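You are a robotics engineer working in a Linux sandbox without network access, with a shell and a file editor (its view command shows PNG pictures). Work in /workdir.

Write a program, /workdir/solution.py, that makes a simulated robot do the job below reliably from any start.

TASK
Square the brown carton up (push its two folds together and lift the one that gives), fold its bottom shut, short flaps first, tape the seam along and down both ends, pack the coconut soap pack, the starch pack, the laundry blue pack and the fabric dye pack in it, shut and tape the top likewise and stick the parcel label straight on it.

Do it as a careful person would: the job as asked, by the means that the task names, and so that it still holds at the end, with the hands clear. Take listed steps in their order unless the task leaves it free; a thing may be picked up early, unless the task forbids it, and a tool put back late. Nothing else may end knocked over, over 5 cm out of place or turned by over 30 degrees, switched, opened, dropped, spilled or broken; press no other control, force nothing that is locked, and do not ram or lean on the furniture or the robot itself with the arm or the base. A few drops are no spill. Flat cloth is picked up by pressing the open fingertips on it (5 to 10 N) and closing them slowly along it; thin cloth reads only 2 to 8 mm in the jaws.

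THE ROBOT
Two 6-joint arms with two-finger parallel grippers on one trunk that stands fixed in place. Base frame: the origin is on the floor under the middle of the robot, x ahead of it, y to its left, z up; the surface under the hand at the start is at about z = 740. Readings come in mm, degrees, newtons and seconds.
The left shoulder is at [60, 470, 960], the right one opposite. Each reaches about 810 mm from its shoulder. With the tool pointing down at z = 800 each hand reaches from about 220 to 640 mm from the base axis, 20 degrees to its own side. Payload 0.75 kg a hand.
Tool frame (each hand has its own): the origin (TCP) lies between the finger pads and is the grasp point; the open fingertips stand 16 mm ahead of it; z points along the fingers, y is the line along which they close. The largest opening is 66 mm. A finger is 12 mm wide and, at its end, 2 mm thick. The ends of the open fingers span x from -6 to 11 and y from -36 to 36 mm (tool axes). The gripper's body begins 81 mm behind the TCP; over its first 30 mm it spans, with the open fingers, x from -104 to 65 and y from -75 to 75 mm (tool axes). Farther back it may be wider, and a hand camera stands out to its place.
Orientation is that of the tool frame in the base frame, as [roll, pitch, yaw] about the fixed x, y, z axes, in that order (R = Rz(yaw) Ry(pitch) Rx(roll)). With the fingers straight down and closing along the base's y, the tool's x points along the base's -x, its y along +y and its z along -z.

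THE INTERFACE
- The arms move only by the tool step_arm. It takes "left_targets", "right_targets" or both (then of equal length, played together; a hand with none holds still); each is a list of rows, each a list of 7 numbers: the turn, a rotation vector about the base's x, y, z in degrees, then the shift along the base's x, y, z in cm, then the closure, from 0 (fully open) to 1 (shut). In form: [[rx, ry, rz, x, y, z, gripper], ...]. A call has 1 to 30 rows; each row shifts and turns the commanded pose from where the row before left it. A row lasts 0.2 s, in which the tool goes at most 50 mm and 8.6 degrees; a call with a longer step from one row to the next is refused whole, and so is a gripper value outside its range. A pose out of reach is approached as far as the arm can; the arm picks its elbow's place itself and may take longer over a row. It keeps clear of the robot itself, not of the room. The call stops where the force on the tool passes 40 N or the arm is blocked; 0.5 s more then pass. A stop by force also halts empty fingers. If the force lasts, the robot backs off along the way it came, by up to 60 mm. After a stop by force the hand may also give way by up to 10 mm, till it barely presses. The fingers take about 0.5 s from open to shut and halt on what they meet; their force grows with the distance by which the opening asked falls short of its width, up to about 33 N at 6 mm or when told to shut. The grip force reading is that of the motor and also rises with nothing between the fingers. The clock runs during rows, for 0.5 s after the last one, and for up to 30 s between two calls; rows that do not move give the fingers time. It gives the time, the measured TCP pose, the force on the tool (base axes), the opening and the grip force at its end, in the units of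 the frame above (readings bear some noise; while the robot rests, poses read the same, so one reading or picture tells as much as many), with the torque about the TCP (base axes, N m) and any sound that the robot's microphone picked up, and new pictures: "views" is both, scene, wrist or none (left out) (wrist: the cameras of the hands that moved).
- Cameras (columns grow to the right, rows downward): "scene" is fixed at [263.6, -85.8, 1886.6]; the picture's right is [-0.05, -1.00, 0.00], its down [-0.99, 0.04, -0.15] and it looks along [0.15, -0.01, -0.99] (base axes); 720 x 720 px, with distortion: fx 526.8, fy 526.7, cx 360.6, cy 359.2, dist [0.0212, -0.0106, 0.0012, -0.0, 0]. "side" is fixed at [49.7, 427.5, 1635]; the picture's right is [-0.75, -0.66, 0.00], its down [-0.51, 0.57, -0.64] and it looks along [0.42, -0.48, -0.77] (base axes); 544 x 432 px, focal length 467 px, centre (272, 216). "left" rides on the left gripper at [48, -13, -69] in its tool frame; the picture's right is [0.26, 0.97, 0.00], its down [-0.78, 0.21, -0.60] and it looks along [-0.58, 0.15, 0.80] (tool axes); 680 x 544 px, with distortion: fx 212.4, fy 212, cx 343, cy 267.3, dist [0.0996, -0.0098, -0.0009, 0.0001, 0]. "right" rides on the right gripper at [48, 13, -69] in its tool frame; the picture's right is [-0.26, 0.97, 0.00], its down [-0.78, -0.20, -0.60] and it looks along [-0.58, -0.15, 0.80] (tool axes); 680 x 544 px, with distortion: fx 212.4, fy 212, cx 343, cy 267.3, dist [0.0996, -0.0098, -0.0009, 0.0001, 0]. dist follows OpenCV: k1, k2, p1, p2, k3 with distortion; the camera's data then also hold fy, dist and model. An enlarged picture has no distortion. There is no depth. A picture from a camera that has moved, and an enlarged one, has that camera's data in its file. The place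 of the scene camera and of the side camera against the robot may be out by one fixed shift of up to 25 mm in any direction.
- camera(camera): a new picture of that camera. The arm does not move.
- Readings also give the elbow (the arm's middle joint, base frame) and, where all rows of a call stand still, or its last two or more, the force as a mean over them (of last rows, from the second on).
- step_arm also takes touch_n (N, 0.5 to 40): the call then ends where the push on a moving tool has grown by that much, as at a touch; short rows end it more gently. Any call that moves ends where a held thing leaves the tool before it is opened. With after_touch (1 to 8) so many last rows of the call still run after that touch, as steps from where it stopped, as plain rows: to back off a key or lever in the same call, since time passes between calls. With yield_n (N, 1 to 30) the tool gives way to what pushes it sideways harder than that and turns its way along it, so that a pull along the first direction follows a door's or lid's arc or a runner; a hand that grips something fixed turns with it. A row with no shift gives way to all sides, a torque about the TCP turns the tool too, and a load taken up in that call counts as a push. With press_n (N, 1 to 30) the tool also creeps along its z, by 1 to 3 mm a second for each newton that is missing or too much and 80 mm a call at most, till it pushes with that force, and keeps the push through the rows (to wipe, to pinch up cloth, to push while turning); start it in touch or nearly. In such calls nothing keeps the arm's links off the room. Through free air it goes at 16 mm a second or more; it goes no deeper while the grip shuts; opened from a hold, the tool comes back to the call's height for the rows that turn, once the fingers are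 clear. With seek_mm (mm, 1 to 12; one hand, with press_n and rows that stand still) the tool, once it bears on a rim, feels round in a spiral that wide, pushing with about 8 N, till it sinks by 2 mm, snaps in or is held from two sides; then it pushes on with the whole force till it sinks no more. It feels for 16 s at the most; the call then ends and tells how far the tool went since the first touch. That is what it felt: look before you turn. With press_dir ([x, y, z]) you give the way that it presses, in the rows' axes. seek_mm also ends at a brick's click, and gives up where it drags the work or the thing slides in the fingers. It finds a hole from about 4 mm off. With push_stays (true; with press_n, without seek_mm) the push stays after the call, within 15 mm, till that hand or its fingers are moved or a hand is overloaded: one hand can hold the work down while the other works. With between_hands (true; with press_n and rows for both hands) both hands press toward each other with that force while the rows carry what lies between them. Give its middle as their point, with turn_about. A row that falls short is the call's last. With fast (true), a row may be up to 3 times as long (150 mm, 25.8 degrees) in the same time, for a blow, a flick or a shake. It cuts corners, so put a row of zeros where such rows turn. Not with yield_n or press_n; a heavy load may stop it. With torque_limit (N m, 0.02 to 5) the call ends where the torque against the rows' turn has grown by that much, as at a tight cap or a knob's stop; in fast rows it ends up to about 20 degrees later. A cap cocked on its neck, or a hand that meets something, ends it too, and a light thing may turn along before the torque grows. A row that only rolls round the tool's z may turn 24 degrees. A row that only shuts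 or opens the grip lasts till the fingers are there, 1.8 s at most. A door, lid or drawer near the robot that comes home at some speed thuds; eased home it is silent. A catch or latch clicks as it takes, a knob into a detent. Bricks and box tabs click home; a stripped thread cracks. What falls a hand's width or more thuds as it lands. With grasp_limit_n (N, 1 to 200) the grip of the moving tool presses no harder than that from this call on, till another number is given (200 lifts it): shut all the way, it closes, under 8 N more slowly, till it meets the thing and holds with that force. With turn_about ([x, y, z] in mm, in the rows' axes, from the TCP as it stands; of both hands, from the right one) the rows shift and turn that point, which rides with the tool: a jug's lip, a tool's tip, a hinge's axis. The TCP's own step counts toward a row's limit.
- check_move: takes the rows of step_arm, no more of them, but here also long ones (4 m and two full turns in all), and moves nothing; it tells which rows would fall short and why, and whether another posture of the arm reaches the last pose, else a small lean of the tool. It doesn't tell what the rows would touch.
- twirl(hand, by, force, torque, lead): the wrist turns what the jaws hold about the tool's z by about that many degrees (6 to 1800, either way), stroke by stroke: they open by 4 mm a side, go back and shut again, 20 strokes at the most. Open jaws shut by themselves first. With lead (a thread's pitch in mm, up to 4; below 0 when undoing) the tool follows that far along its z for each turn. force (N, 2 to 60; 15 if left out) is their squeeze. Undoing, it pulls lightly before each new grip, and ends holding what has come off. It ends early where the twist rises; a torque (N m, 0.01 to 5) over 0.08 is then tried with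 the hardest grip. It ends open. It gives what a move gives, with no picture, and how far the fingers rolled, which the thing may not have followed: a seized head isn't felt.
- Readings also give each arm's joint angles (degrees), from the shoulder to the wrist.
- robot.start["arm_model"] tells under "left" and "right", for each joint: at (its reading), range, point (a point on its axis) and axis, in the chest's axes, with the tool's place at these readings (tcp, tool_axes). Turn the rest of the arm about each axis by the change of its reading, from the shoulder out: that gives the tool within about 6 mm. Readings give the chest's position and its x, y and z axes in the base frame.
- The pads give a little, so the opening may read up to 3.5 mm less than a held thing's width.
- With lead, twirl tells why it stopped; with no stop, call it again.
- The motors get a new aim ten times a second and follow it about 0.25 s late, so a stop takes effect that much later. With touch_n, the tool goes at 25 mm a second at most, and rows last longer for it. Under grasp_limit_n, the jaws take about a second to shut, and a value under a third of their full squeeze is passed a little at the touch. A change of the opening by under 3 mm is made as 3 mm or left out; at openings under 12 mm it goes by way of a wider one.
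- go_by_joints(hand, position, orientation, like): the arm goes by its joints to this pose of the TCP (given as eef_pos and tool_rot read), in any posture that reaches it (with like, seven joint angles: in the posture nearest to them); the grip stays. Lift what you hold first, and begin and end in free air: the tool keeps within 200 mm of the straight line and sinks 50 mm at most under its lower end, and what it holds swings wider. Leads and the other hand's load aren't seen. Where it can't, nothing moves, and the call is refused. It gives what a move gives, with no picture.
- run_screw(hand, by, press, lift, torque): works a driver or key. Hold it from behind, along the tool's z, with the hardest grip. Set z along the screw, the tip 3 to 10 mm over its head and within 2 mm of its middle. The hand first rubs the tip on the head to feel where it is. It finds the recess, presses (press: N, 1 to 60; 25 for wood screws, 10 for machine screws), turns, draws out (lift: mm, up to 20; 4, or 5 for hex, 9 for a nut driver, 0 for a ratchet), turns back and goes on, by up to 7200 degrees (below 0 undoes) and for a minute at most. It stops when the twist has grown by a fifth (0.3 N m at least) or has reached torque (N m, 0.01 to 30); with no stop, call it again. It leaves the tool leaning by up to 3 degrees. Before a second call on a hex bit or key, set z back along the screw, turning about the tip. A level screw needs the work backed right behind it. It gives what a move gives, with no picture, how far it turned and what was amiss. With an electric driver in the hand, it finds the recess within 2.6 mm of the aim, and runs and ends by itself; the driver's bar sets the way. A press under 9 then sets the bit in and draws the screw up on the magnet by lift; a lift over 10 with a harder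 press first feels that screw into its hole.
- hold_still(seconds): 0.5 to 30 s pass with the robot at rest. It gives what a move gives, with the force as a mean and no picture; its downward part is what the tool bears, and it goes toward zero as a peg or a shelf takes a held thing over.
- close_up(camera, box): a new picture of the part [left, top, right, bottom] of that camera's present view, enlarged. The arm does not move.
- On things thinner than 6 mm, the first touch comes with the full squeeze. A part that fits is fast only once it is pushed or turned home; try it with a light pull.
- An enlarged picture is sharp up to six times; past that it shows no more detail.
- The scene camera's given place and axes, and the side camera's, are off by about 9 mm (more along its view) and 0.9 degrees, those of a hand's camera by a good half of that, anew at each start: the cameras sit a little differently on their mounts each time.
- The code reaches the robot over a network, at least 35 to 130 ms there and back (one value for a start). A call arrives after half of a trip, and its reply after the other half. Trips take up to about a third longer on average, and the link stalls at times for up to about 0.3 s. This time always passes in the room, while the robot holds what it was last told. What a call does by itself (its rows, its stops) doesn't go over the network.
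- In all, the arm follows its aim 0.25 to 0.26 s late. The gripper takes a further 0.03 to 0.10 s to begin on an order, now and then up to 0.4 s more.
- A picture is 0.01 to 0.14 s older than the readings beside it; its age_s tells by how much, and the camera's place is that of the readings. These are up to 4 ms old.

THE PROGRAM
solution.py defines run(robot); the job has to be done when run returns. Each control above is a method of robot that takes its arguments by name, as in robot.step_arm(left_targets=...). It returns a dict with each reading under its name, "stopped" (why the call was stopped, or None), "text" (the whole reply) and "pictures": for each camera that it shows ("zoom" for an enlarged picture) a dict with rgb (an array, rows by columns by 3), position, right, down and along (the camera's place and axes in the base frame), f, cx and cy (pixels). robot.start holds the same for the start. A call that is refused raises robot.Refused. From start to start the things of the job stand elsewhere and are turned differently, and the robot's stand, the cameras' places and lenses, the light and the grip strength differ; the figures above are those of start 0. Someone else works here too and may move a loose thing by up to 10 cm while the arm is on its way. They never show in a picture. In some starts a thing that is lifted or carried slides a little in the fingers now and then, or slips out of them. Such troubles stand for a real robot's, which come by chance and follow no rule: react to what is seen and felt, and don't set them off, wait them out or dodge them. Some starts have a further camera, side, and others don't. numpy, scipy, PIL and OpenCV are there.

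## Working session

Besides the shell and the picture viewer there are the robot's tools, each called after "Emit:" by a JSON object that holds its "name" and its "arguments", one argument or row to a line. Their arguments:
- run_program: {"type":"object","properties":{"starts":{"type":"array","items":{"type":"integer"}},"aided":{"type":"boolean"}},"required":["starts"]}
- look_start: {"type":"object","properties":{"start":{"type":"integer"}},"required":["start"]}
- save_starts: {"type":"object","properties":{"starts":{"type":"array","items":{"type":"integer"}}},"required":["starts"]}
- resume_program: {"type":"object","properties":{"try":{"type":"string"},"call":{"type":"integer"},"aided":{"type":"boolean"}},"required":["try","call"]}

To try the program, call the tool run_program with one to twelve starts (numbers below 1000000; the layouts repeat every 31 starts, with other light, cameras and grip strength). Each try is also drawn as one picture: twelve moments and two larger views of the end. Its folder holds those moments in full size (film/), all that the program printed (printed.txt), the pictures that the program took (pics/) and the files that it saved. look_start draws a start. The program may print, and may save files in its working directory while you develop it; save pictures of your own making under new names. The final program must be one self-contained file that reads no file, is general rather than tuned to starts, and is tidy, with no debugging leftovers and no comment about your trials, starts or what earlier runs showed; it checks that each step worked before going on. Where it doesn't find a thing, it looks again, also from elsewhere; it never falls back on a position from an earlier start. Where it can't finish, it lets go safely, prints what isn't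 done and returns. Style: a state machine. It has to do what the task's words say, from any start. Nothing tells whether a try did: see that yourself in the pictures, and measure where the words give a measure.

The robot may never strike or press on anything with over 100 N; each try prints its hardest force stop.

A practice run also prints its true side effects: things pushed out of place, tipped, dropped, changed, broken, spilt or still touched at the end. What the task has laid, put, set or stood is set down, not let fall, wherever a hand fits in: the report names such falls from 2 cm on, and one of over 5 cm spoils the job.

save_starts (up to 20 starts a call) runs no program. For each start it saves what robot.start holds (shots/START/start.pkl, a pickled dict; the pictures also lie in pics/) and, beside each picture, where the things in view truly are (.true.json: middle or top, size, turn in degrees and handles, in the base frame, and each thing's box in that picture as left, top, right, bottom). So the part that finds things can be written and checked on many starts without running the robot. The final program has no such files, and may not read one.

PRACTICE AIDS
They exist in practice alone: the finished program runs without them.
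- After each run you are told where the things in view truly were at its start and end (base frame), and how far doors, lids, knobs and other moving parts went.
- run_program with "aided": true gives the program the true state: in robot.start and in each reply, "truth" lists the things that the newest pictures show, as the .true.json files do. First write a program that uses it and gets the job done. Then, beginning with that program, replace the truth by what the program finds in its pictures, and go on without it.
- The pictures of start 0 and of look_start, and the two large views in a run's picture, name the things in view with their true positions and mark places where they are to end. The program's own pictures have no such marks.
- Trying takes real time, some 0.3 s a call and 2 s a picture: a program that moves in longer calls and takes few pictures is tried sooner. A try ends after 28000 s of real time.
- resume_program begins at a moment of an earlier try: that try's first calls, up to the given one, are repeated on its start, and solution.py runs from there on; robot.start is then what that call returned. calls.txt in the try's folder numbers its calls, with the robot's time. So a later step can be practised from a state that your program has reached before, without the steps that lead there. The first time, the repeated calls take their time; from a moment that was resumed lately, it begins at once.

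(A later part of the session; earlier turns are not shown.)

```bash
cd /workdir && sed -n 360,690p src/d_job.py; cat src/e_machine.py
```

```text
            raise Trouble("a long flap did not stay folded")
        return self.fetch_gun

    def fetch_gun(self):
        """Grips the handle lightly and raises it, so that the gun swings in the jaws with its nose on the table."""
        body, arm = self.body, self.body.arms["right"]
        G = self.find_from_above("right", LYING_GUN, self.seen["tape gun"].place, (130, 130), range(-42, 43, 6))

        def plan(twist):
            H = Place(*G.at(*GUN_GRIP)[:2], G.heading + twist)
            ways = []
            for droop, lean in zip(np.linspace(0, GUN_ANGLE, 5), np.linspace(GUN_LEAN, 0, 5)):
                R = leaning(-H.n, (-H.u, lean))
                ways.append(Way(H.at(GUN_NOSE) + turn(H.n * droop) @ (Z * 20 - H.u * GUN_NOSE) + R[:, 2] * 16, R))
            return {"right": [Way(ways[0].p + Z * 120, ways[0].R), *ways, Way(ways[-1].p + Z * 110, R)]}

        twists = sorted(range(-16, 17), key=abs)
        body.swing({"right": plan(body.choose(twists, plan, 1.5))["right"][0]._replace(grip=0.0)})
        G = self.confirm("tape gun", "right")
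        self.gun_ways = above, flat, *raised, lifted = plan(body.choose(twists, plan, 1.5))["right"]
        body.move({"right": flat}, 15)
        body.settle("right")
        if not 17 < body.grip("right", 1.0, grasp_limit_n=12) < 26:
            raise Trouble("the tape gun's handle is not in the fingers")
        self.gun_axes = np.stack([vec(cos(GUN_ANGLE), 0, sin(GUN_ANGLE)), -Y, vec(sin(GUN_ANGLE), 0, -cos(GUN_ANGLE))], 1)
        arm.weight, arm.weight_at = GUN_WEIGHT * 0.75, ZERO
        body.move({"right": raised}, 10)
        body.grip("right", 1.0, grasp_limit_n=200)
        arm.weight, arm.weight_at = GUN_WEIGHT, self.gun_axes @ (GUN_BALANCE - GUN_GRIP)
        body.move({"right": lifted}, 14)
        self.check_gun()
        return self.hold_flaps

    def check_gun(self):
        """Measures how the gun sits in the fingers and makes its roller the working point."""
        hold = self.eyes.gun_in_hand((self.gun_axes @ -GUN_GRIP, self.gun_axes)) if self.body.opening("right") > 15 else None
        if hold is None:
            raise Trouble("the tape gun is not in the fingers")
        handle, self.gun_axes = hold
        self.body.arms["right"].point = handle + self.gun_axes @ GUN_ROLLER

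    def roller(self, u, z, tilt, push=ZERO):
        """The roller's middle over the seam, z above the shut flaps, the handle tilted toward the far end."""
        K = self.carton
        R = turn(-K.n * tilt) @ np.stack([-Z, K.u, -K.n], 1) @ self.gun_axes.T
        return Way(K.at(u, 0, SEAM_HEIGHT[self.face] + z), R, None, push)

    def hold_flaps(self):
        body = self.body
        K = self.carton
        top = SEAM_HEIGHT[self.face]
        R = leaning(K.n, (-K.u, 45))
        body.swing({"left": Way(K.at(-40, 0, top + 100), R, 0.15)})
        self.confirm("carton", "scene", "left")
        body.move({"left": [Way(K.at(5, 0, top + 65)), Way(K.at(5, 0, top + 47))]}, 12)
        body.settle("left")
        body.move({"left": [Way(K.at(5, 0, top + 27), push=-Z * 8), Way(K.at(5, 0, top + 4), R, 0.5, -Z * 24)]}, 5)
        return self.start_tape

    def start_tape(self):
        body, K, roller = self.body, self.carton, self.roller
        body.swing({"right": roller(ROLLING + 45, 25, 0)})
        self.check_gun()
        body.move({"right": [roller(ROLLING + 25, -20, -8), roller(ROLLING + 18, -66, -8)]}, 15)
        body.settle("right", within=2)
        body.sounds = []
        body.move({"right": [roller(ROLLING, -66, -8, -K.u * 8), roller(ROLLING, -10, -8, -K.u * 8)]}, 4)
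        if "rip" not in body.sounds:
            raise Trouble("the tape did not take hold")
        return self.tape_seam

    def tape_seam(self):
        body, K, roller = self.body, self.carton, self.roller
        top = SEAM_HEIGHT[self.face]
        body.move({"right": [roller(ROLLING + 2, 20, 0), roller(104, 21, 8), roller(104, 12, 10, -Z * 14),
                             roller(62, 12, 10, -Z * 14)]}, 8)
        R = leaning(K.n, (K.n, 42), (-K.u, 20))
        body.move({"left": [Way(K.at(5, 0, top + 4), push=ZERO), Way(K.at(-20, 10, top + 35), grip=1.0),
                            Way(K.at(-50, 58, top + 25), R)]}, 12)
        body.move({"left": [Way(K.at(-50, 58, top + 3)), Way(push=-Z * 22)]}, 6)
        body.move({"right": roller(-104, 12, 10, -Z * 14)}, 8)
        return self.cut_tape

    def cut_tape(self):
        """Carries the tape over the far edge, rolls it down the wall and tips the blade into it."""
        body, K, roller = self.body, self.carton, self.roller
        body.move({"right": [roller(-ROLLING - 10, 15, 20), roller(-ROLLING - 20, 0, 45),
                             roller(-ROLLING - 18, -22, 55)]}, 6, 5)
        body.sounds = []
        body.move({"right": roller(-ROLLING, -24, 55, K.u * 8)}, 4)
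        body.move({"right": roller(-ROLLING, -46, 55, K.u * 8)}, 4)
        if "rip" not in body.sounds:
            raise Trouble("the tape did not stick to the far end")
        for depth, tilt in ((47, 47), (48, 41), (48, 36), (46, 31), (40, 26), (34, 20)):
            blade = max(0, 25 * cos(tilt) - 10 * sin(tilt) - ROLLER_RADIUS)
            body.move({"right": roller(-ROLLING - blade, -depth, tilt, K.u * 7)}, 3, 3)
            if "snap" in body.sounds:
                break
        else:
            raise Trouble("the tape was not cut")
        body.move({"right": [roller(-ROLLING - 35, 5 - depth, tilt + 5), roller(-ROLLING - 45, 0, 25),
                             roller(-ROLLING - 20, 50, 5)]}, 14)
        self.nudge({"left": Z * 30})
        self.nudge({"left": Z * 60 + K.n * 30 - K.u * 40}, 25)
        self.park("left")
        return self.return_gun

    def return_gun(self):
        body, arm = self.body, self.body.arms["right"]
        above, flat, *raised, lifted = self.gun_ways
        body.move({"right": self.roller(ROLLING + 45, 40, 5)})
        arm.point = FINGERTIPS
        body.swing({"right": lifted})
        body.move({"right": raised[-1]}, 10)
        arm.weight = 0.0
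        body.move({"right": [*raised[-2::-1], Way(flat.p - Z * 2, flat.R)]}, 10)
        body.grip("right", 0.2)
        body.move({"right": above}, 15)
        if self.find_carton(standing(self.face, 90, 90, 12)).shape[1::2].min() < 80:
            raise Trouble("the flaps did not stay shut")
        return self.turn_over if self.face == "bottom" else self.fetch_label

    # ---- turning it over and packing it

    def turn_over(self):
        """Squeezes the carton by its long walls; the open left hand rolls it about the tip of the shut right hand."""
        body = self.body
        K, S, aloft = self.carton, self.choose_station("top"), Place(375, -10, -28)
        balance, wall = 96, WIDTH / 2 + CARD

        def hold(P, z, lean, roll, gap=0.0, push=18):
            aim = -P.n * sin(lean) - Z * cos(lean)
            left = Way(P.at(0, wall + gap + 8.5 * cos(lean), z), axes(aim, turn(P.n * roll) @ -P.u), 0.45, -P.n * push)
            right = Way(P.at(0, -wall - gap - 4, z), leaning(P.n, (-P.n, 52), (P.u, 35)), 1.0, P.n * push)
            return left, right

        def both(poses, *pace):
            body.move(dict(zip(HANDS, map(list, zip(*poses)))), *pace)

        def rolled(way):
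            return [hold(aloft, 205, 90, way * a) for a in (0, 60, 120, 180)]

        for arm in body.arms.values():
            arm.point = FINGERTIPS + X * 2.5
        way = body.choose((1, -1), lambda way: {"left": [pose[0] for pose in rolled(way)]})
        body.swing(dict(zip(HANDS, hold(K, 215, 60, 0, 30, 0))))
        self.confirm("carton", "scene", *HANDS)
        both([hold(K, balance, 60, 0, 14, 0)], 15)
        body.settle(*HANDS)
        both([hold(K, balance, 60, 0, 0, 0), hold(K, balance, 60, 0)], 4)
        both([hold(K, balance + 40, 60, 0), hold(K, 195, 70, 0), *rolled(way)], 12, 6)
        rest = SEAM_HEIGHT["bottom"] - balance
        both([hold(S, 150, 72, 180), hold(S, rest + 15, 66, 180)], 12, 5)
        both([hold(S, rest - 2, 66, 180), hold(S, rest - 2, 66, 180, 0, 0), hold(S, rest, 66, 180, 14, 0)], 4)
        both([hold(S, 215, 55, 180, 30, 0)], 15)
        for arm in body.arms.values():
            arm.point = FINGERTIPS
        self.face, self.station = "top", S
        self.find_carton(standing("top", 0, 0, 3), near=S)
        return self.spread_flaps

    def spread_flaps(self):
        """Bends the long flaps outward, to make room for the hand."""
        body, K = self.body, self.carton

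        def both(poses, step):
            body.move({hand: [self.at_long_flap(K, hand, *pose) for pose in poses] for hand in HANDS}, step)

        body.swing({hand: self.at_long_flap(K, hand, 0, 110, -30) for hand in HANDS})
        self.confirm("carton", "scene", *HANDS)
        both([(0, 62, -24)], 14)
        body.settle(*HANDS, within=2.5)
        both([(0, 60, -11), (-10, 60, -10, -2), (-20, 60, -8, -3), (-35, 58, -6, -5), (-50, 58, -5, -6), (-65, 58, -4, -7)], 5)
        body.wait(3)
        both([(-45, 60, -6, -2), (-25, 62, -14), (-10, 115, -20)], 12)
        if self.find_carton(standing("top", 0, SPREAD["top"])).shape[1::2].max() > -22:
            raise Trouble("a long flap did not stay spread")
        return self.pack

    def pack(self):
        body = self.body
        name = next(name for name in PACKS if name not in self.packed)
        P, K = self.find_from_above("left", lying_pack(name), self.seen[name].place, (130, 130), range(-90, 90, 10)), self.carton
        (_, width, height), (u, n, lean) = PACKS[name][0], PACKING[name]
        toward = unit((P.centre - SHOULDER["left"]) * [1, 1, 0])

        def fetching(option):
            facing, more, roll = option
            F = Place(*P.centre[:2], P.heading + facing)
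            R = turn(F.u * roll) @ leaning(F.n, (-F.u, lean + more))
            tip = F.at(0, 0, TRAY_FLOOR + height - PACK_BITE)
            return {"left": [Way(tip + Z * 40 - R[:, 2] * 30, R, 0.0), Way(tip, R)]}

        options = [(facing, more, roll) for roll in (0, 8, -8, 16, -16) for more in (0, 8, -8, 14) for facing in (0, 180)]
        option = body.choose(options, fetching, 6, [Block(K, 227, 250, 180)])
        above = fetching(option)["left"][0]
        body.swing({"left": Way(above.p + Z * 60 - toward * 40, above.R, 0.0)})
        P = self.confirm(name, "left")
        above, at = fetching(option)["left"]
        body.move({"left": [above, at]}, 14)
        body.settle("left")
        if abs(body.grip("left", 1.0) - width) > 6:
            raise Trouble(f"the {name} is not in the fingers")
        body.move({"left": [above._replace(grip=None), Way(above.p + Z * 60 - toward * 40)]}, 14)

        def inside(u, n, z, lean, roll=0):
            return Way(K.at(u, n, z), turn(K.u * roll) @ leaning(K.n, (-K.u, lean)))

        roll = 12 * np.sign(n)
        low = FLOOR + height - PACK_BITE + 10

        def placing(lean):
            return {"left": [inside(-40, 0, 240, 25), inside(-12, 0, 140, max(lean, 10)),
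                             inside((u - 12) / 2, n / 3, 95, lean, roll / 3), inside(u, n * 0.85, low + 25, lean, roll)]}

        lean = body.choose([lean + more for more in (0, 4, 8, 12)], placing)
        entry = placing(lean)["left"]
        body.swing({"left": inside(-140, 40, 250, 25)})
        body.move({"left": entry[:2]}, 16)
        body.settle("left", within=2)
        body.move({"left": [*entry[2:], inside(u, n - 4 * np.sign(n), low, lean, roll)]}, 8)
        body.grip("left", 1 - (width + 8) / FULL_OPENING)
        body.move({"left": [*entry[::-1], inside(-140, 40, 250, 25)]}, 16)
        self.packed.append(name)
        self.find_carton(standing("top", 0, SPREAD["top"]))
        return self.pack if len(self.packed) < len(PACKS) else self.fold_short_flaps

    # ---- the label

    def at_label(self, F, u, z, dip, grip=None):
        """The right fingertips on a label that points along F.u and slopes down by dip."""
        askew, up = self.label_hold
        along, normal = F.u * cos(dip) - Z * sin(dip), F.u * sin(dip) + Z * cos(dip)
        return Way(F.at(u, 0, z), axes(along * cos(askew) + F.n * sin(askew), normal * up), grip)

    def label_place(self):
        return self.carton.moved(0, LABEL_ASIDE)

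    def label_ways(self, F):
        """Brings the label's far end down on the carton and lowers the near end round it."""
        top, free = SEAM_HEIGHT["top"], LABEL[0] - LABEL_BITE
        arc = [self.at_label(F, LABEL[0] / 2 - free * cos(slope), top + 3 + free * sin(slope), dip)
               for slope, dip in ((48, 38), (36, 36), (24, 34), (13, 33), (5, 32))]
        return [Way(arc[0].p + Z * 50, arc[0].R), *arc]

    def fetch_label(self):
        body = self.body
        L = self.find_from_above("right", flat_label(FEEDER_TOP), Place(440, -490, 0), (200, 220), range(-48, 49, 6))
        F = self.label_place()
        bite = LABEL_BITE - LABEL[0] / 2
        between = Way(vec(400, -280, 1050), leaning(-X))

        def plan(option):
            *self.label_hold, dip = option
            poses = ((bite - 45, FEEDER_TOP + 70, dip, 0.55), (bite - 30, FEEDER_TOP + 12, dip), (bite, FEEDER_TOP, dip),
                     (bite - 12, FEEDER_TOP + 35, dip), (bite - 15, FEEDER_TOP + 150, dip))
            return {"right": [*[self.at_label(L, *pose) for pose in poses], between, *self.label_ways(F)]}

        options = [(askew, 1, dip) for dip in (35, 42, 50) for askew in (30, 40, 20, 50, 60)]
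        option = body.choose(options, plan)
        body.swing({"right": plan(option)["right"][0]})
        L = self.confirm("label", "scene", "right")
        before, at, *lifted = plan(option)["right"][1:5]
        body.move({"right": before}, 12)
        body.settle("right")
        body.move({"right": at}, 6)
        body.settle("right")
        body.grip("right", 1.0)
        body.move({"right": lifted}, 8)
        body.swing({"right": between})
        return self.lay_label

    def lay_label(self):
        body = self.body
        F, top = self.label_place(), SEAM_HEIGHT["top"]
        above, *arc = self.label_ways(F)
        R = leaning(F.u, (F.n, 36), (-F.u, 5))
        body.swing({"right": above, "left": Way(F.at(35, 50, top + 90), R, 1.0)})
        self.confirm("carton", "scene", "left")
        body.move({"right": arc[0]}, 10)
        body.settle("right")
        body.move({"right": arc[1:]}, 6)
        body.move({"left": [Way(F.at(30, 5, top + 30)), Way(F.at(30, 0, top + 1)), Way(push=-Z * 10)]}, 8)
        body.move({"left": Way(F.at(0, 0, top + 1))}, 6)
        body.grip("right", 0.75)
        body.move({"right": [Way(arc[-1].p - F.u * 28 + Z * 6), Way(arc[-1].p - F.u * 45 + Z * 90)]}, 6)
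        self.nudge({"left": Z * 50})
        self.park("right")
        return self.press_label

    def press_label(self):
        body = self.body
        F, top = self.label_place(), SEAM_HEIGHT["top"]
        R = leaning(F.n, (-F.u, 28))
        body.swing({"left": Way(F.at(0, 0, top + 50), R, 0.2)})
        for u, grip in ((0, 0.2), (44, 0.2), (44, 0.8), (-44, 0.8), (-44, 0.2)):
            body.move({"left": [Way(F.at(u, 0, top + 20), grip=grip), Way(F.at(u, 0, top + 3)), Way(push=-Z * 12),
                                Way(push=ZERO), Way(F.at(u, 0, top + 20))]}, 10)
        self.nudge({"left": Z * 60})
        self.find_carton(standing("top", 90, 90, 3))
        return None

    # ---- after a trouble

    def recover(self, failed):
        """Takes the hands out of the work, looks at the carton and gives the state to go on from."""
        if failed in (self.hold_flaps, self.start_tape) and self.body.opening("right") > 15:
            self.withdraw("right", "left")
            self.find_carton(standing(self.face, 88, 53, 12), hands=["left"])
            return self.hold_flaps
        if failed in (self.tape_seam, self.cut_tape, self.return_gun, self.lay_label):
            return None
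        self.let_go(*HANDS)
        if failed in (self.hold_flaps, self.start_tape, self.fetch_gun):
            self.find_carton(standing(self.face, 88, 53, 12))
            return self.fetch_gun
        if failed in (self.square, self.stand_up):
            seen = self.find_carton(lying(FLAT, 0.2), lying(20), lying(50), lying(83), standing("bottom", 0, 0, 3))
            return self.fold_short_flaps if len(seen.shape) > 1 else self.stand_up if seen.shape[0] > 70 else self.square
        if failed in (self.fold_short_flaps, self.fold_long_flaps):
            self.find_carton(*[standing(self.face, short, SPREAD[self.face], 15) for short in (0, 45, 85)])
            return self.fold_short_flaps
        if failed in (self.turn_over, self.spread_flaps, self.pack, self.fetch_label, self.press_label):
            self.find_carton(self.seen["carton"].thing)
        return failed


def work(job, state):
    """Runs the states; after a trouble it recovers, up to three times a state."""
    troubles, failed = Counter(), None
    while state:
        try:
            state, failed = job.recover(failed) if failed else state(), None
        except Trouble as trouble:
            print(f"{state.__name__}: {trouble}")
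            key = state.__name__, job.face, len(job.packed)
            troubles[key] += 1
            if troubles[key] > 3:
                return
            failed = state
```

```bash
cd /workdir && cat dev/shim.py mk.py dev/off.py dev/x1.py dev/x2.py
```

```text
# ================= dev shim
import pickle, re, time, base64, io, traceback
from PIL import Image
np.set_printoptions(precision=1,suppress=True,linewidth=160)
DRY=False
def log(*a):
    s=re.sub(r'\[ ','[',re.sub(r'  +',' ',' '.join(str(x) for x in a)))
    if DRY: DRYLOG.append(s); return
    with open('log.txt','a') as f: print(s,file=f)
GL=globals()
def light(t):
    try: return ('T',t.name,[type(c.cell_contents).__name__ for c in t.model.__closure__ or []])
    except Exception: return None
THINGS={}
def remember(f):
    def g(*a,**k):
        t=f(*a,**k); THINGS[id(t)]=(f.__name__,a,k,t); return t
    g.__name__=f.__name__; return g
for _n in ('lying','standing','lying_pack','flat_label'): GL[_n]=remember(GL[_n])
class Pk(pickle.Pickler):
    def persistent_id(s,o):
        if isinstance(o,Thing): return ('thing',)+THINGS[id(o)][:3] if id(o) in THINGS else ('name',[k for k,v in GL.items() if v is o][0])
        if isinstance(o,type) and GL.get(o.__name__) is o: return ('name',o.__name__)
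class Upk(pickle.Unpickler):
    def persistent_load(s,n): return GL[n[1]] if n[0]=='name' else GL[n[1]](*n[2],**n[3])
def dumps(o): f=io.BytesIO(); Pk(f).dump(o); return f.getvalue()
def brief(r): return {k:v for k,v in r.items() if k.startswith(('left_','right_')) or k=='t'}
class DevBody(Body):
    n=0; truth={}; job=None; quiet=False
    def __getstate__(s): return {k:v for k,v in s.__dict__.items() if k not in('robot','reading','states')}
    def call(s,control,**a):
        r=Body.call(s,control,**a); s.n+=1; s.take(r)
        odd={k:v for k,v in r.items() if not k.startswith(('left_','right_','chest','stops so')) and 'allow a turn' not in k and k not in('t','text','pictures','truth') and v}
        if odd: log(f'  NOTE#{s.n}',str(odd)[:200])
        return r
    def take(s,r):
        if r.get('truth'): s.truth={**s.truth,**{t['name'].replace('brown carton','c').replace('blue tape ',''):dict(t,n=s.n) for t in r['truth']}}
    def mark(s,name):
        if DRY: return
        if not hasattr(s,'states'): s.states={}
        s.states[s.n]=(name,dumps(s.job)); pickle.dump(s.states,open('states.pkl','wb')); log(f'== {name} @{s.n} t{s.reading["t"]:.0f}')
    def play(s,paths):
        try: Body.play(s,paths)
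        finally:
            if not DRY and not s.quiet and len(next(iter(paths.values())))>1: log(f"#{s.n}",*[f"{h[0]} p{s.pose(h)[0].round().astype(int)} e{s.miss(h).round().astype(int)} F{vec(*s.reading[h+'_contact_force']).round().astype(int)} g{s.opening(h):.0f}" for h in paths if np.linalg.norm(s.miss(h))>0 ])
    def grip(s,h,c,**k):
        t=s.reading['t']; w=Body.grip(s,h,c,**k); log(f"#{s.n} grip {h[0]} {c:.2f} -> {w} F{s.reading[h+'_gripper_force']} {s.reading['t']-t:.1f}s"); return w
    def swing(s,*a,**k):
        was=s.quiet; s.quiet=True
        try: Body.swing(s,*a,**k)
        finally: s.quiet=was
    def snap(s,name,P=None,mm=260):
        if DRY: return
        e=s.job.eyes; was=e.keep; e.keep=False; v=e.look(['scene'],vec(400,-30,830) if P is None else P,mm)[0]; e.keep=was
        Image.fromarray(np.clip(v.rgb,0,255).astype('u1')).save(f'p{s.n:03d}_{name}.png'); s.tell()
    def flaps(s): return ' '.join(f"{k[2:].replace(' bottom','B').replace(' top','T').replace(' flap','').replace(' wall','W').replace('left','l').replace('right','r').replace('front','f').replace('back','b')}{v['now']:.0f}" for k,v in sorted(s.truth.items()) if 'now' in v and abs(v['now'])>4 and s.n-v['n']<4)
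    def tell(s):
        t=s.truth
        if t: log('  T',s.flaps(),*[(n,[int(x) for x in t[n]['centre']],t[n].get('yaw'),t[n].get('tilt')) for n in ('c','gun') if n in t])
    def frame(s):
        t=s.truth; c=vec(*t['c']['centre']); t={k:v for k,v in t.items() if t['c']['n']-v['n']<3}
        W=-unit(np.mean([x['axis'] for k,x in t.items() if k.endswith(' wall')],0))
        u=unit(np.mean([vec(*t['c '+k+' flap']['axis'])*g for k,g in (('front top',1),('front bottom',-1),('back top',-1),('back bottom',1)) if 'c '+k+' flap' in t],0))
        skew=np.mean([t[k]['now'] if 'left' in k or 'right' in k else 180-t[k]['now'] for k in t if k.endswith(' wall')])
        u=unit(u-W*(u@W)); return c,u,W,np.cross(u,W),skew
    def true_place(s,thing):
        t=s.truth
        if thing.name=='carton':
            if len(thing.usual)==1: return Place(*t['c']['centre'][:2],t['c']['yaw'])
            c,u,w,n,skew=s.frame(); return Place(*(c+n*76.75+u*75*cos(skew))[:2],wrap(atan2(u[1],u[0])+45,180)-45)
        if thing.name=='tape gun': return Place(*t['gun']['handles'][0][:2],t['gun']['yaw'])
        if thing.name=='label': return Place(*t['parcel label']['centre'][:2],t['parcel label']['yaw']+90)
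        return Place(*t[thing.name]['centre'][:2],t[thing.name]['yaw'])
class DevEyes(Eyes):
    keep=True
    def __getstate__(s):
        d=dict(s.__dict__); d['scene']=dict(s.scene,rgb=s.scene['rgb'].shape); del d['overview']; return d
    def view(s,camera,picture):
        v=Eyes.view(s,camera,picture); b=s.body
        if s.keep and not DRY and picture is not s.scene and s.greys:
            Image.fromarray(picture['rgb']).save(f'L{b.n:03d}_{camera}.png')
            with open('looks.pkl','ab') as f: pickle.dump((b.n,camera,{k:x for k,x in picture.items() if k!='rgb'},brief(b.reading),b.truth),f)
        return v
    def tell(s,tag,g):
        b=s.body; err=''
        try:
            T=b.true_place(g.thing)
            if hasattr(s,'gauge'): A,B=s.gauge; T=Place(*A.at(*B.local(T.centre)[:2])[:2],T.heading+A.heading-B.heading)
            err=f"err {T.local(g.place.centre)[:2]} {wrap(g.place.heading-T.heading,180):.1f}"+(' | '+b.flaps() if g.thing.name=='carton' else '')
        except Exception: pass
        log(f"  {tag}#{b.n} {g.thing.name[:7]} {g.place.centre[:2].round().astype(int)} {g.place.heading:.0f} {np.round(g.shape).astype(int) if len(g.shape) else ''} s{g.support:.2f} d{g.doubt:.1f}",err)
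    def locate(s,*a):
        s.inner=True; g=Eyes.locate(s,*a); s.inner=False; s.tell('see',g); return g
    def refine(s,*a):
        g=Eyes.refine(s,*a)
        if not getattr(s,'inner',0): s.tell('conf',g)
        return g
    def calibrate(s,K,edges):
        r=Eyes.calibrate(s,K,edges); log(f'  cal {r[0]:.2f} n{len(edges)}',*[x for a in s.body.arms.values() for x in (a.offset,a.shift)],s.scene_error)
        if s.body.truth: s.gauge=r[1],s.body.true_place(lying(2)); log('  gauge',(s.gauge[0].centre-s.gauge[1].centre)[:2],round(s.gauge[0].heading-s.gauge[1].heading,1))
        return r
    def gun_in_hand(s,hold):
        r=Eyes.gun_in_hand(s,hold); b=s.body; tr=''
        if 'gun' in b.truth and b.truth['gun']['n']==b.n:
            t=b.truth['gun']; p,R=b.pose('right'); p=p-R@b.arms['right'].point; H=R.T@(vec(*t['handles'][0])-p); d=R.T@(vec(*t['centre'])-vec(*t['handles'][0]))
            tr=f"true {H} {atan2(d[2],d[0]):.1f} side {atan2(d[1],np.hypot(d[0],d[2]))+10.5:.1f}"
        log(f'  inhand#{b.n}',r and f"{r[0]} {atan2(r[1][2,0],r[1][0,0]):.1f} side {90-np.degrees(np.arccos(r[1][1,0])):.1f}",tr); return r
Body_,Eyes_=Body,Eyes
def boot(robot,state):
    if state:
        name,job=state[0],Upk(io.BytesIO(state[1])).load(); b=job.body; b.robot=robot; b.reading=robot.start; e=job.eyes
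        e.scene['rgb']=np.zeros(e.scene['rgb'],'u1'); e.overview=e.view('scene',e.scene); return job,name
    job=DevJob.__new__(DevJob); b=DevBody(robot); b.job=job; b.take(robot.start); e=DevEyes(b)
    GL['Body'],GL['Eyes']=lambda r:b,lambda x:e
    try: job.__init__(robot)
    finally: GL['Body'],GL['Eyes']=Body_,Eyes_
    return job,'get_ready'
class Stop(Exception): pass
def drive(robot,state,until=None,first=None):
    job,name=boot(robot,state); b=job.body
    def marked(f):
        def g(self,*a):
            b.mark(f.__name__ if not a else f'{f.__name__}:{a[0].__name__}')
            if until and until(self,f.__name__): raise Stop
            try: return f(self,*a)
            except Trouble as e:
                log('TROUBLE',f.__name__,e); b.snap('trouble',mm=330); raise
        g.__name__=f.__name__; return g
    for n in STATES: setattr(DevJob,n,marked(getattr(DevJob,n)))
    name=first or name
    try: work(job,job.recover(getattr(job,name[8:])) if name.startswith('recover:') else getattr(job,name))
    except Stop: pass
    except Exception: log('CRASH',traceback.format_exc()[-600:])
    b.mark('end'); b.snap('end',mm=200); return job
STATES='get_ready calibrate survey square stand_up fold_short_flaps fold_long_flaps fetch_gun hold_flaps start_tape tape_seam cut_tape return_gun turn_over spread_flaps pack fetch_label lay_label press_label recover'.split()
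STATE=None
def gunlog(job,tag='',look=True):
    b=job.body
    if look: e=job.eyes; e.keep=False; e.look(['scene'],job.carton.at(z=150),300); e.keep=True
    g=b.truth['gun']; K=b.true_place(standing('top',0,0)); top=SEAM_HEIGHT[job.face]
    H,C=K.local(vec(*g['handles'][0])),K.local(vec(*g['centre'])); d=C-H; T=atan2(d[0],-d[2])-10.5
    r=H+vec(235*sin(T)-33*cos(T),d[1]*2.5,-235*cos(T)-33*sin(T)-top)
    p,R=b.pose('right'); A=job.carton.local(p)-Z*top; gx=R@job.gun_axes[:,0]
    log('  G',tag,'true',r.round(),round(T),'arm',A.round(),round(atan2(gx@job.carton.u,-gx[2])),'K',job.carton.local(K.centre)[:2].round(),round(K.heading-job.carton.heading),'g',b.opening('right'),'side',round(atan2(d[1],np.hypot(d[0],d[2]))))
"""mk.py exp.py [run call]: builds solution.py from src + shim + experiment (+ saved state for a resume)"""
import sys,pickle,base64,glob
def build(exp): return ''.join(open(f).read() for f in sorted(glob.glob('src/*.py'))+['dev/shim.py'])+open(exp).read()
if __name__=='__main__':
    src=build(sys.argv[1])
    if len(sys.argv)>2:
        st=pickle.load(open(glob.glob(f'runs/{sys.argv[2]}*/states.pkl')[0],'rb'))[int(sys.argv[3])]
        src+=f"STATE=pickle.loads(base64.b64decode({base64.b64encode(pickle.dumps(st))!r}))\n"
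    open('solution.py','w').write(src)
"""offline helpers"""
import sys; sys.path.insert(0,'.')
import mk; exec(mk.build('dev/x1.py'))
import json,glob,time
def T(t): return {x['name'].replace('brown carton','c').replace('blue tape ',''):x for x in t or []}
def shot(i):
    S=pickle.load(open(f'shots/{i}/start.pkl','rb')); t={}
    for f in glob.glob(f'shots/{i}/pics/*.true.json'): t.update(T(json.load(open(f))['things']))
    return S,t
def draw(view,parts=None,edges=(),k=1):
    im=np.clip(view.rgb*(150/view.grey),0,255); im=(im*(.55+.45*view.free[...,None])+(1-view.free[...,None])*[0,0,50]).astype('u1'); im=cv2.resize(im,None,fx=k,fy=k)
    P=lambda q:tuple(int(v) for v in np.clip((q+.5)*k,-9,9999))
    if parts:
        V=np.concatenate([p for _,p in parts])
        for c in {c for c,_ in parts if c}:
            for q in view.project(between(V,*view.outline(parts,c,6))): cv2.circle(im,P(q),1,(255,0,0),-1)
    for e in edges:
        if e.view is view:
            for q in e.target: cv2.circle(im,P(q),1,(0,255,0),-1)
    return im
def sheet(ims,cols,w,f='v/a.png'):
    ims=[cv2.resize(m,(w,w*m.shape[0]//m.shape[1]),interpolation=cv2.INTER_AREA) for m in ims]; h=max(m.shape[0] for m in ims)
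    o=np.zeros((h*-(-len(ims)//cols),w*cols,3),'u1')
    for i,m in enumerate(ims): o[i//cols*h:i//cols*h+len(m),i%cols*w:i%cols*w+w]=m
    Image.fromarray(o).save(f)
class Run:
    """the looks of a run, replayed: Run(dir).views(n...) with the job as pickled before call n"""
    def __init__(s,d):
        s.d=d if d.startswith('/') else f'runs/{d}'; s.L={}; s.states=pickle.load(open(s.d+'/states.pkl','rb'))
        with open(s.d+'/looks.pkl','rb') as f:
            while f.peek(1): x=pickle.load(f); s.L[x[0]]=x
    def job(s,n):
        k=max(k for k in s.states if k<=n); j=Upk(io.BytesIO(s.states[k][1])).load(); j.eyes.keep=False; j.eyes.scene['rgb']=np.zeros(j.eyes.scene['rgb'],'u1'); return j
    def views(s,*ns,job=None):
        j=s.j=job or s.job(ns[0]); V=[]
        for n in ns:
            _,cam,pic,reading,truth=s.L[n]; j.body.reading=reading; j.body.truth=truth; j.body.n=n
            V.append(j.eyes.view(cam,dict(pic,rgb=np.array(Image.open(f'{s.d}/L{n:03d}_{cam}.png')))))
        return V
def log(*a): print(*a)
DevEyes.tell=lambda *a:0
class DevJob(Job): pass
def run(robot): drive(robot,STATE)
class DevJob(Job):
    def ends(s):
        b=s.body; K=s.eyes.standing_carton('top',90,90)
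        b.swing({'right':Way(K.at(215,-20,130),leaning(K.u,(-K.n,15),(K.u,15)),0.0)}); b.snap('endR',cam='right'); s.park('right')
        return s.fetch_label
def run(robot): drive(robot,STATE,first='ends')
```

```bash
cd /workdir && ls runs | tail -12; awk '/== hold_flaps/{p=1} /== return_gun|== end/{p=0} p' runs/056_start11/log.txt | cut -c1-200; echo ------; awk '/== hold_flaps/{p=1} /== return_gun|== end/{p=0} p' runs/056_start1/log.txt | cut -c1-200
```

```text
054_start15
055_start15
056_start0
056_start1
056_start10
056_start11
056_start2
056_start3
056_start5
056_start6
056_start7
056_start8
== hold_flaps @171 t365
 conf#174 carton [372 -36] -34 [91 51 97 50 95] s0.91 d0.2 err [-2.2 0.2] 0.3 | bB52 bW89 fB52 lB99 lW91 rB95 rW91
#175 l p[379 -37 966] e[2 1 0] F[-2 3 3] g56
#178 l p[372 -43 926] e[-4 -4 3] F[-4 1 31] g32
== start_tape @178 t376
 inhand#180 [-34.2 -0.5 -40.2] 36.9 side 0.8 true [-34.5 0. -41.9] 38.0 side -0.1
#181 r p[491 -116 854] e[-1 0 1] F[2 2 2] g22
 NOTE#182 {'heard': 'rip, rip'}
#182 r p[468 -103 906] e[-8 3 -3] F[9 0 -9] g22
== tape_seam @182 t388
 NOTE#183 {'heard': 'rip, rip'}
#183 r p[426 -76 930] e[2 -5 -1] F[10 9 12] g22
#184 l p[361 37 945] e[-2 -3 1] F[-8 6 1] g0
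#185 l p[362 38 923] e[-2 -2 1] F[-4 2 27] g0
 NOTE#186 {'heard': 'rip, rip, rip, rip'}
#186 r p[294 17 930] e[8 -5 -1] F[-1 -12 5] g22
== cut_tape @186 t404
#187 r p[252 45 900] e[-2 1 3] F[4 -21 -6] g22
 NOTE#188 {'heard': 'rip'}
#188 r p[272 32 894] e[4 -2 -1] F[-8 25 -4] g22
 NOTE#189 {'heard': 'rip'}
#189 r p[274 31 874] e[6 -3 1] F[-6 4 1] g22
#190 r p[274 29 870] e[6 -4 -2] F[-5 22 -5] g22
 NOTE#191 {'heard': 'snap'}
#191 r p[274 28 870] e[6 -6 -1] F[-6 20 -4] g22
#192 r p[250 42 966] e[-1 -3 -3] F[4 14 0] g22
#193 l p[363 38 952] e[0 -2 0] F[-1 0 -7] g0
#194 l p[343 85 1010] e[-4 -2 -2] F[11 -10 0] g0
== hold_flaps @367 t788
 conf#370 carton [377 -20] -28 [89 50 89 51 87] s0.98 d0.2 err [-1.2 0.8] 0.5 | bT52 bW90 fB90 fT52 lB90 lT88 lW90 rB90 rT88 rW90
#371 l p[382 -21 894] e[1 2 2] F[0 -3 4] g56
#373 l p[382 -21 852] e[1 1 2] F[-9 7 36] g33
== start_tape @373 t800
 inhand#375 [-29.2 -0.4 -42.7] 41.5 side 0.6 true [-29.7 -0.3 -43.4] 42.0 side 0.4
#376 r p[503 -88 782] e[-1 -1 3] F[4 2 1] g22
 NOTE#378 {'heard': 'rip, snap, rip, rip'}
#378 r p[483 -74 828] e[-5 4 -7] F[11 1 -9] g22
== tape_seam @378 t813
 NOTE#379 {'heard': 'rip, rip'}
#379 r p[437 -52 856] e[5 -3 -2] F[11 8 10] g22
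 NOTE#380 {'heard': 'rip'}
#380 l p[358 53 868] e[-1 -2 -2] F[-9 8 2] g0
#381 l p[359 53 849] e[0 -1 0] F[-7 4 26] g0
 NOTE#382 {'heard': 'rip, rip, rip'}
#382 r p[293 28 856] e[9 0 -1] F[-1 -11 9] g22
== cut_tape @382 t829
#383 r p[246 45 820] e[-3 0 -3] F[4 -18 -3] g22
#384 r p[266 38 814] e[1 1 -8] F[-9 23 -7] g24
#385 r p[267 37 794] e[2 0 -6] F[-6 8 1] g24
TROUBLE cut_tape the tape did not stick to the far end
 T bB90 bT91 bW90 fB90 fT91 lT95 rB90 rT96 rW90 ('c', [327, -71, 792], 149.0, 90) ('gun', [189, 74, 912], -32.0, 90)
== recover:cut_tape @386 t836
------
== hold_flaps @148 t311
 conf#151 carton [373 -41] -34 [92 53 85 50 85] s0.93 d0.2 err [3.5 3.5] -0.6 | bB52 bW88 fB52 lB100 lW92 rB100 rW92
#152 l p[380 -47 964] e[2 -4 -2] F[0 -3 6] g56
#156 l p[377 -43 925] e[-1 0 2] F[-4 -1 30] g33
== start_tape @156 t324
 inhand#159 [-37.3 -0.9 -42.4] 38.1 side 0.9 true [-34.7 4.9 -45.3] 39.3 side 0.2
#160 r p[492 -121 856] e[0 1 3] F[2 0 3] g22
 NOTE#162 {'heard': 'rip, rip'}
#162 r p[472 -106 907] e[-5 6 -2] F[3 -3 -13] g22
== tape_seam @162 t339
 NOTE#163 {'heard': 'rip, rip'}
#163 r p[429 -79 931] e[4 -3 0] F[10 9 10] g22
#164 l p[367 34 950] e[2 -2 6] F[-11 7 -1] g0
#165 l p[367 35 923] e[1 -1 1] F[0 1 23] g0
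 NOTE#166 {'heard': 'rip, rip, rip'}
#166 r p[297 16 930] e[9 -2 -1] F[-2 -11 4] g22
== cut_tape @166 t354
#167 r p[252 44 901] e[-4 3 4] F[4 -21 -6] g22
#168 r p[273 33 893] e[2 2 -2] F[-9 25 -5] g22
#169 r p[274 34 876] e[3 3 3] F[-6 5 1] g22
TROUBLE cut_tape the tape did not stick to the far end
 T bB91 bW89 fB91 lB103 lW91 rB105 ('c', [325, -112, 866], -33.0, 90) ('gun', [200, 81, 1000], -34.0, 92)
== recover:cut_tape @170 t361
```

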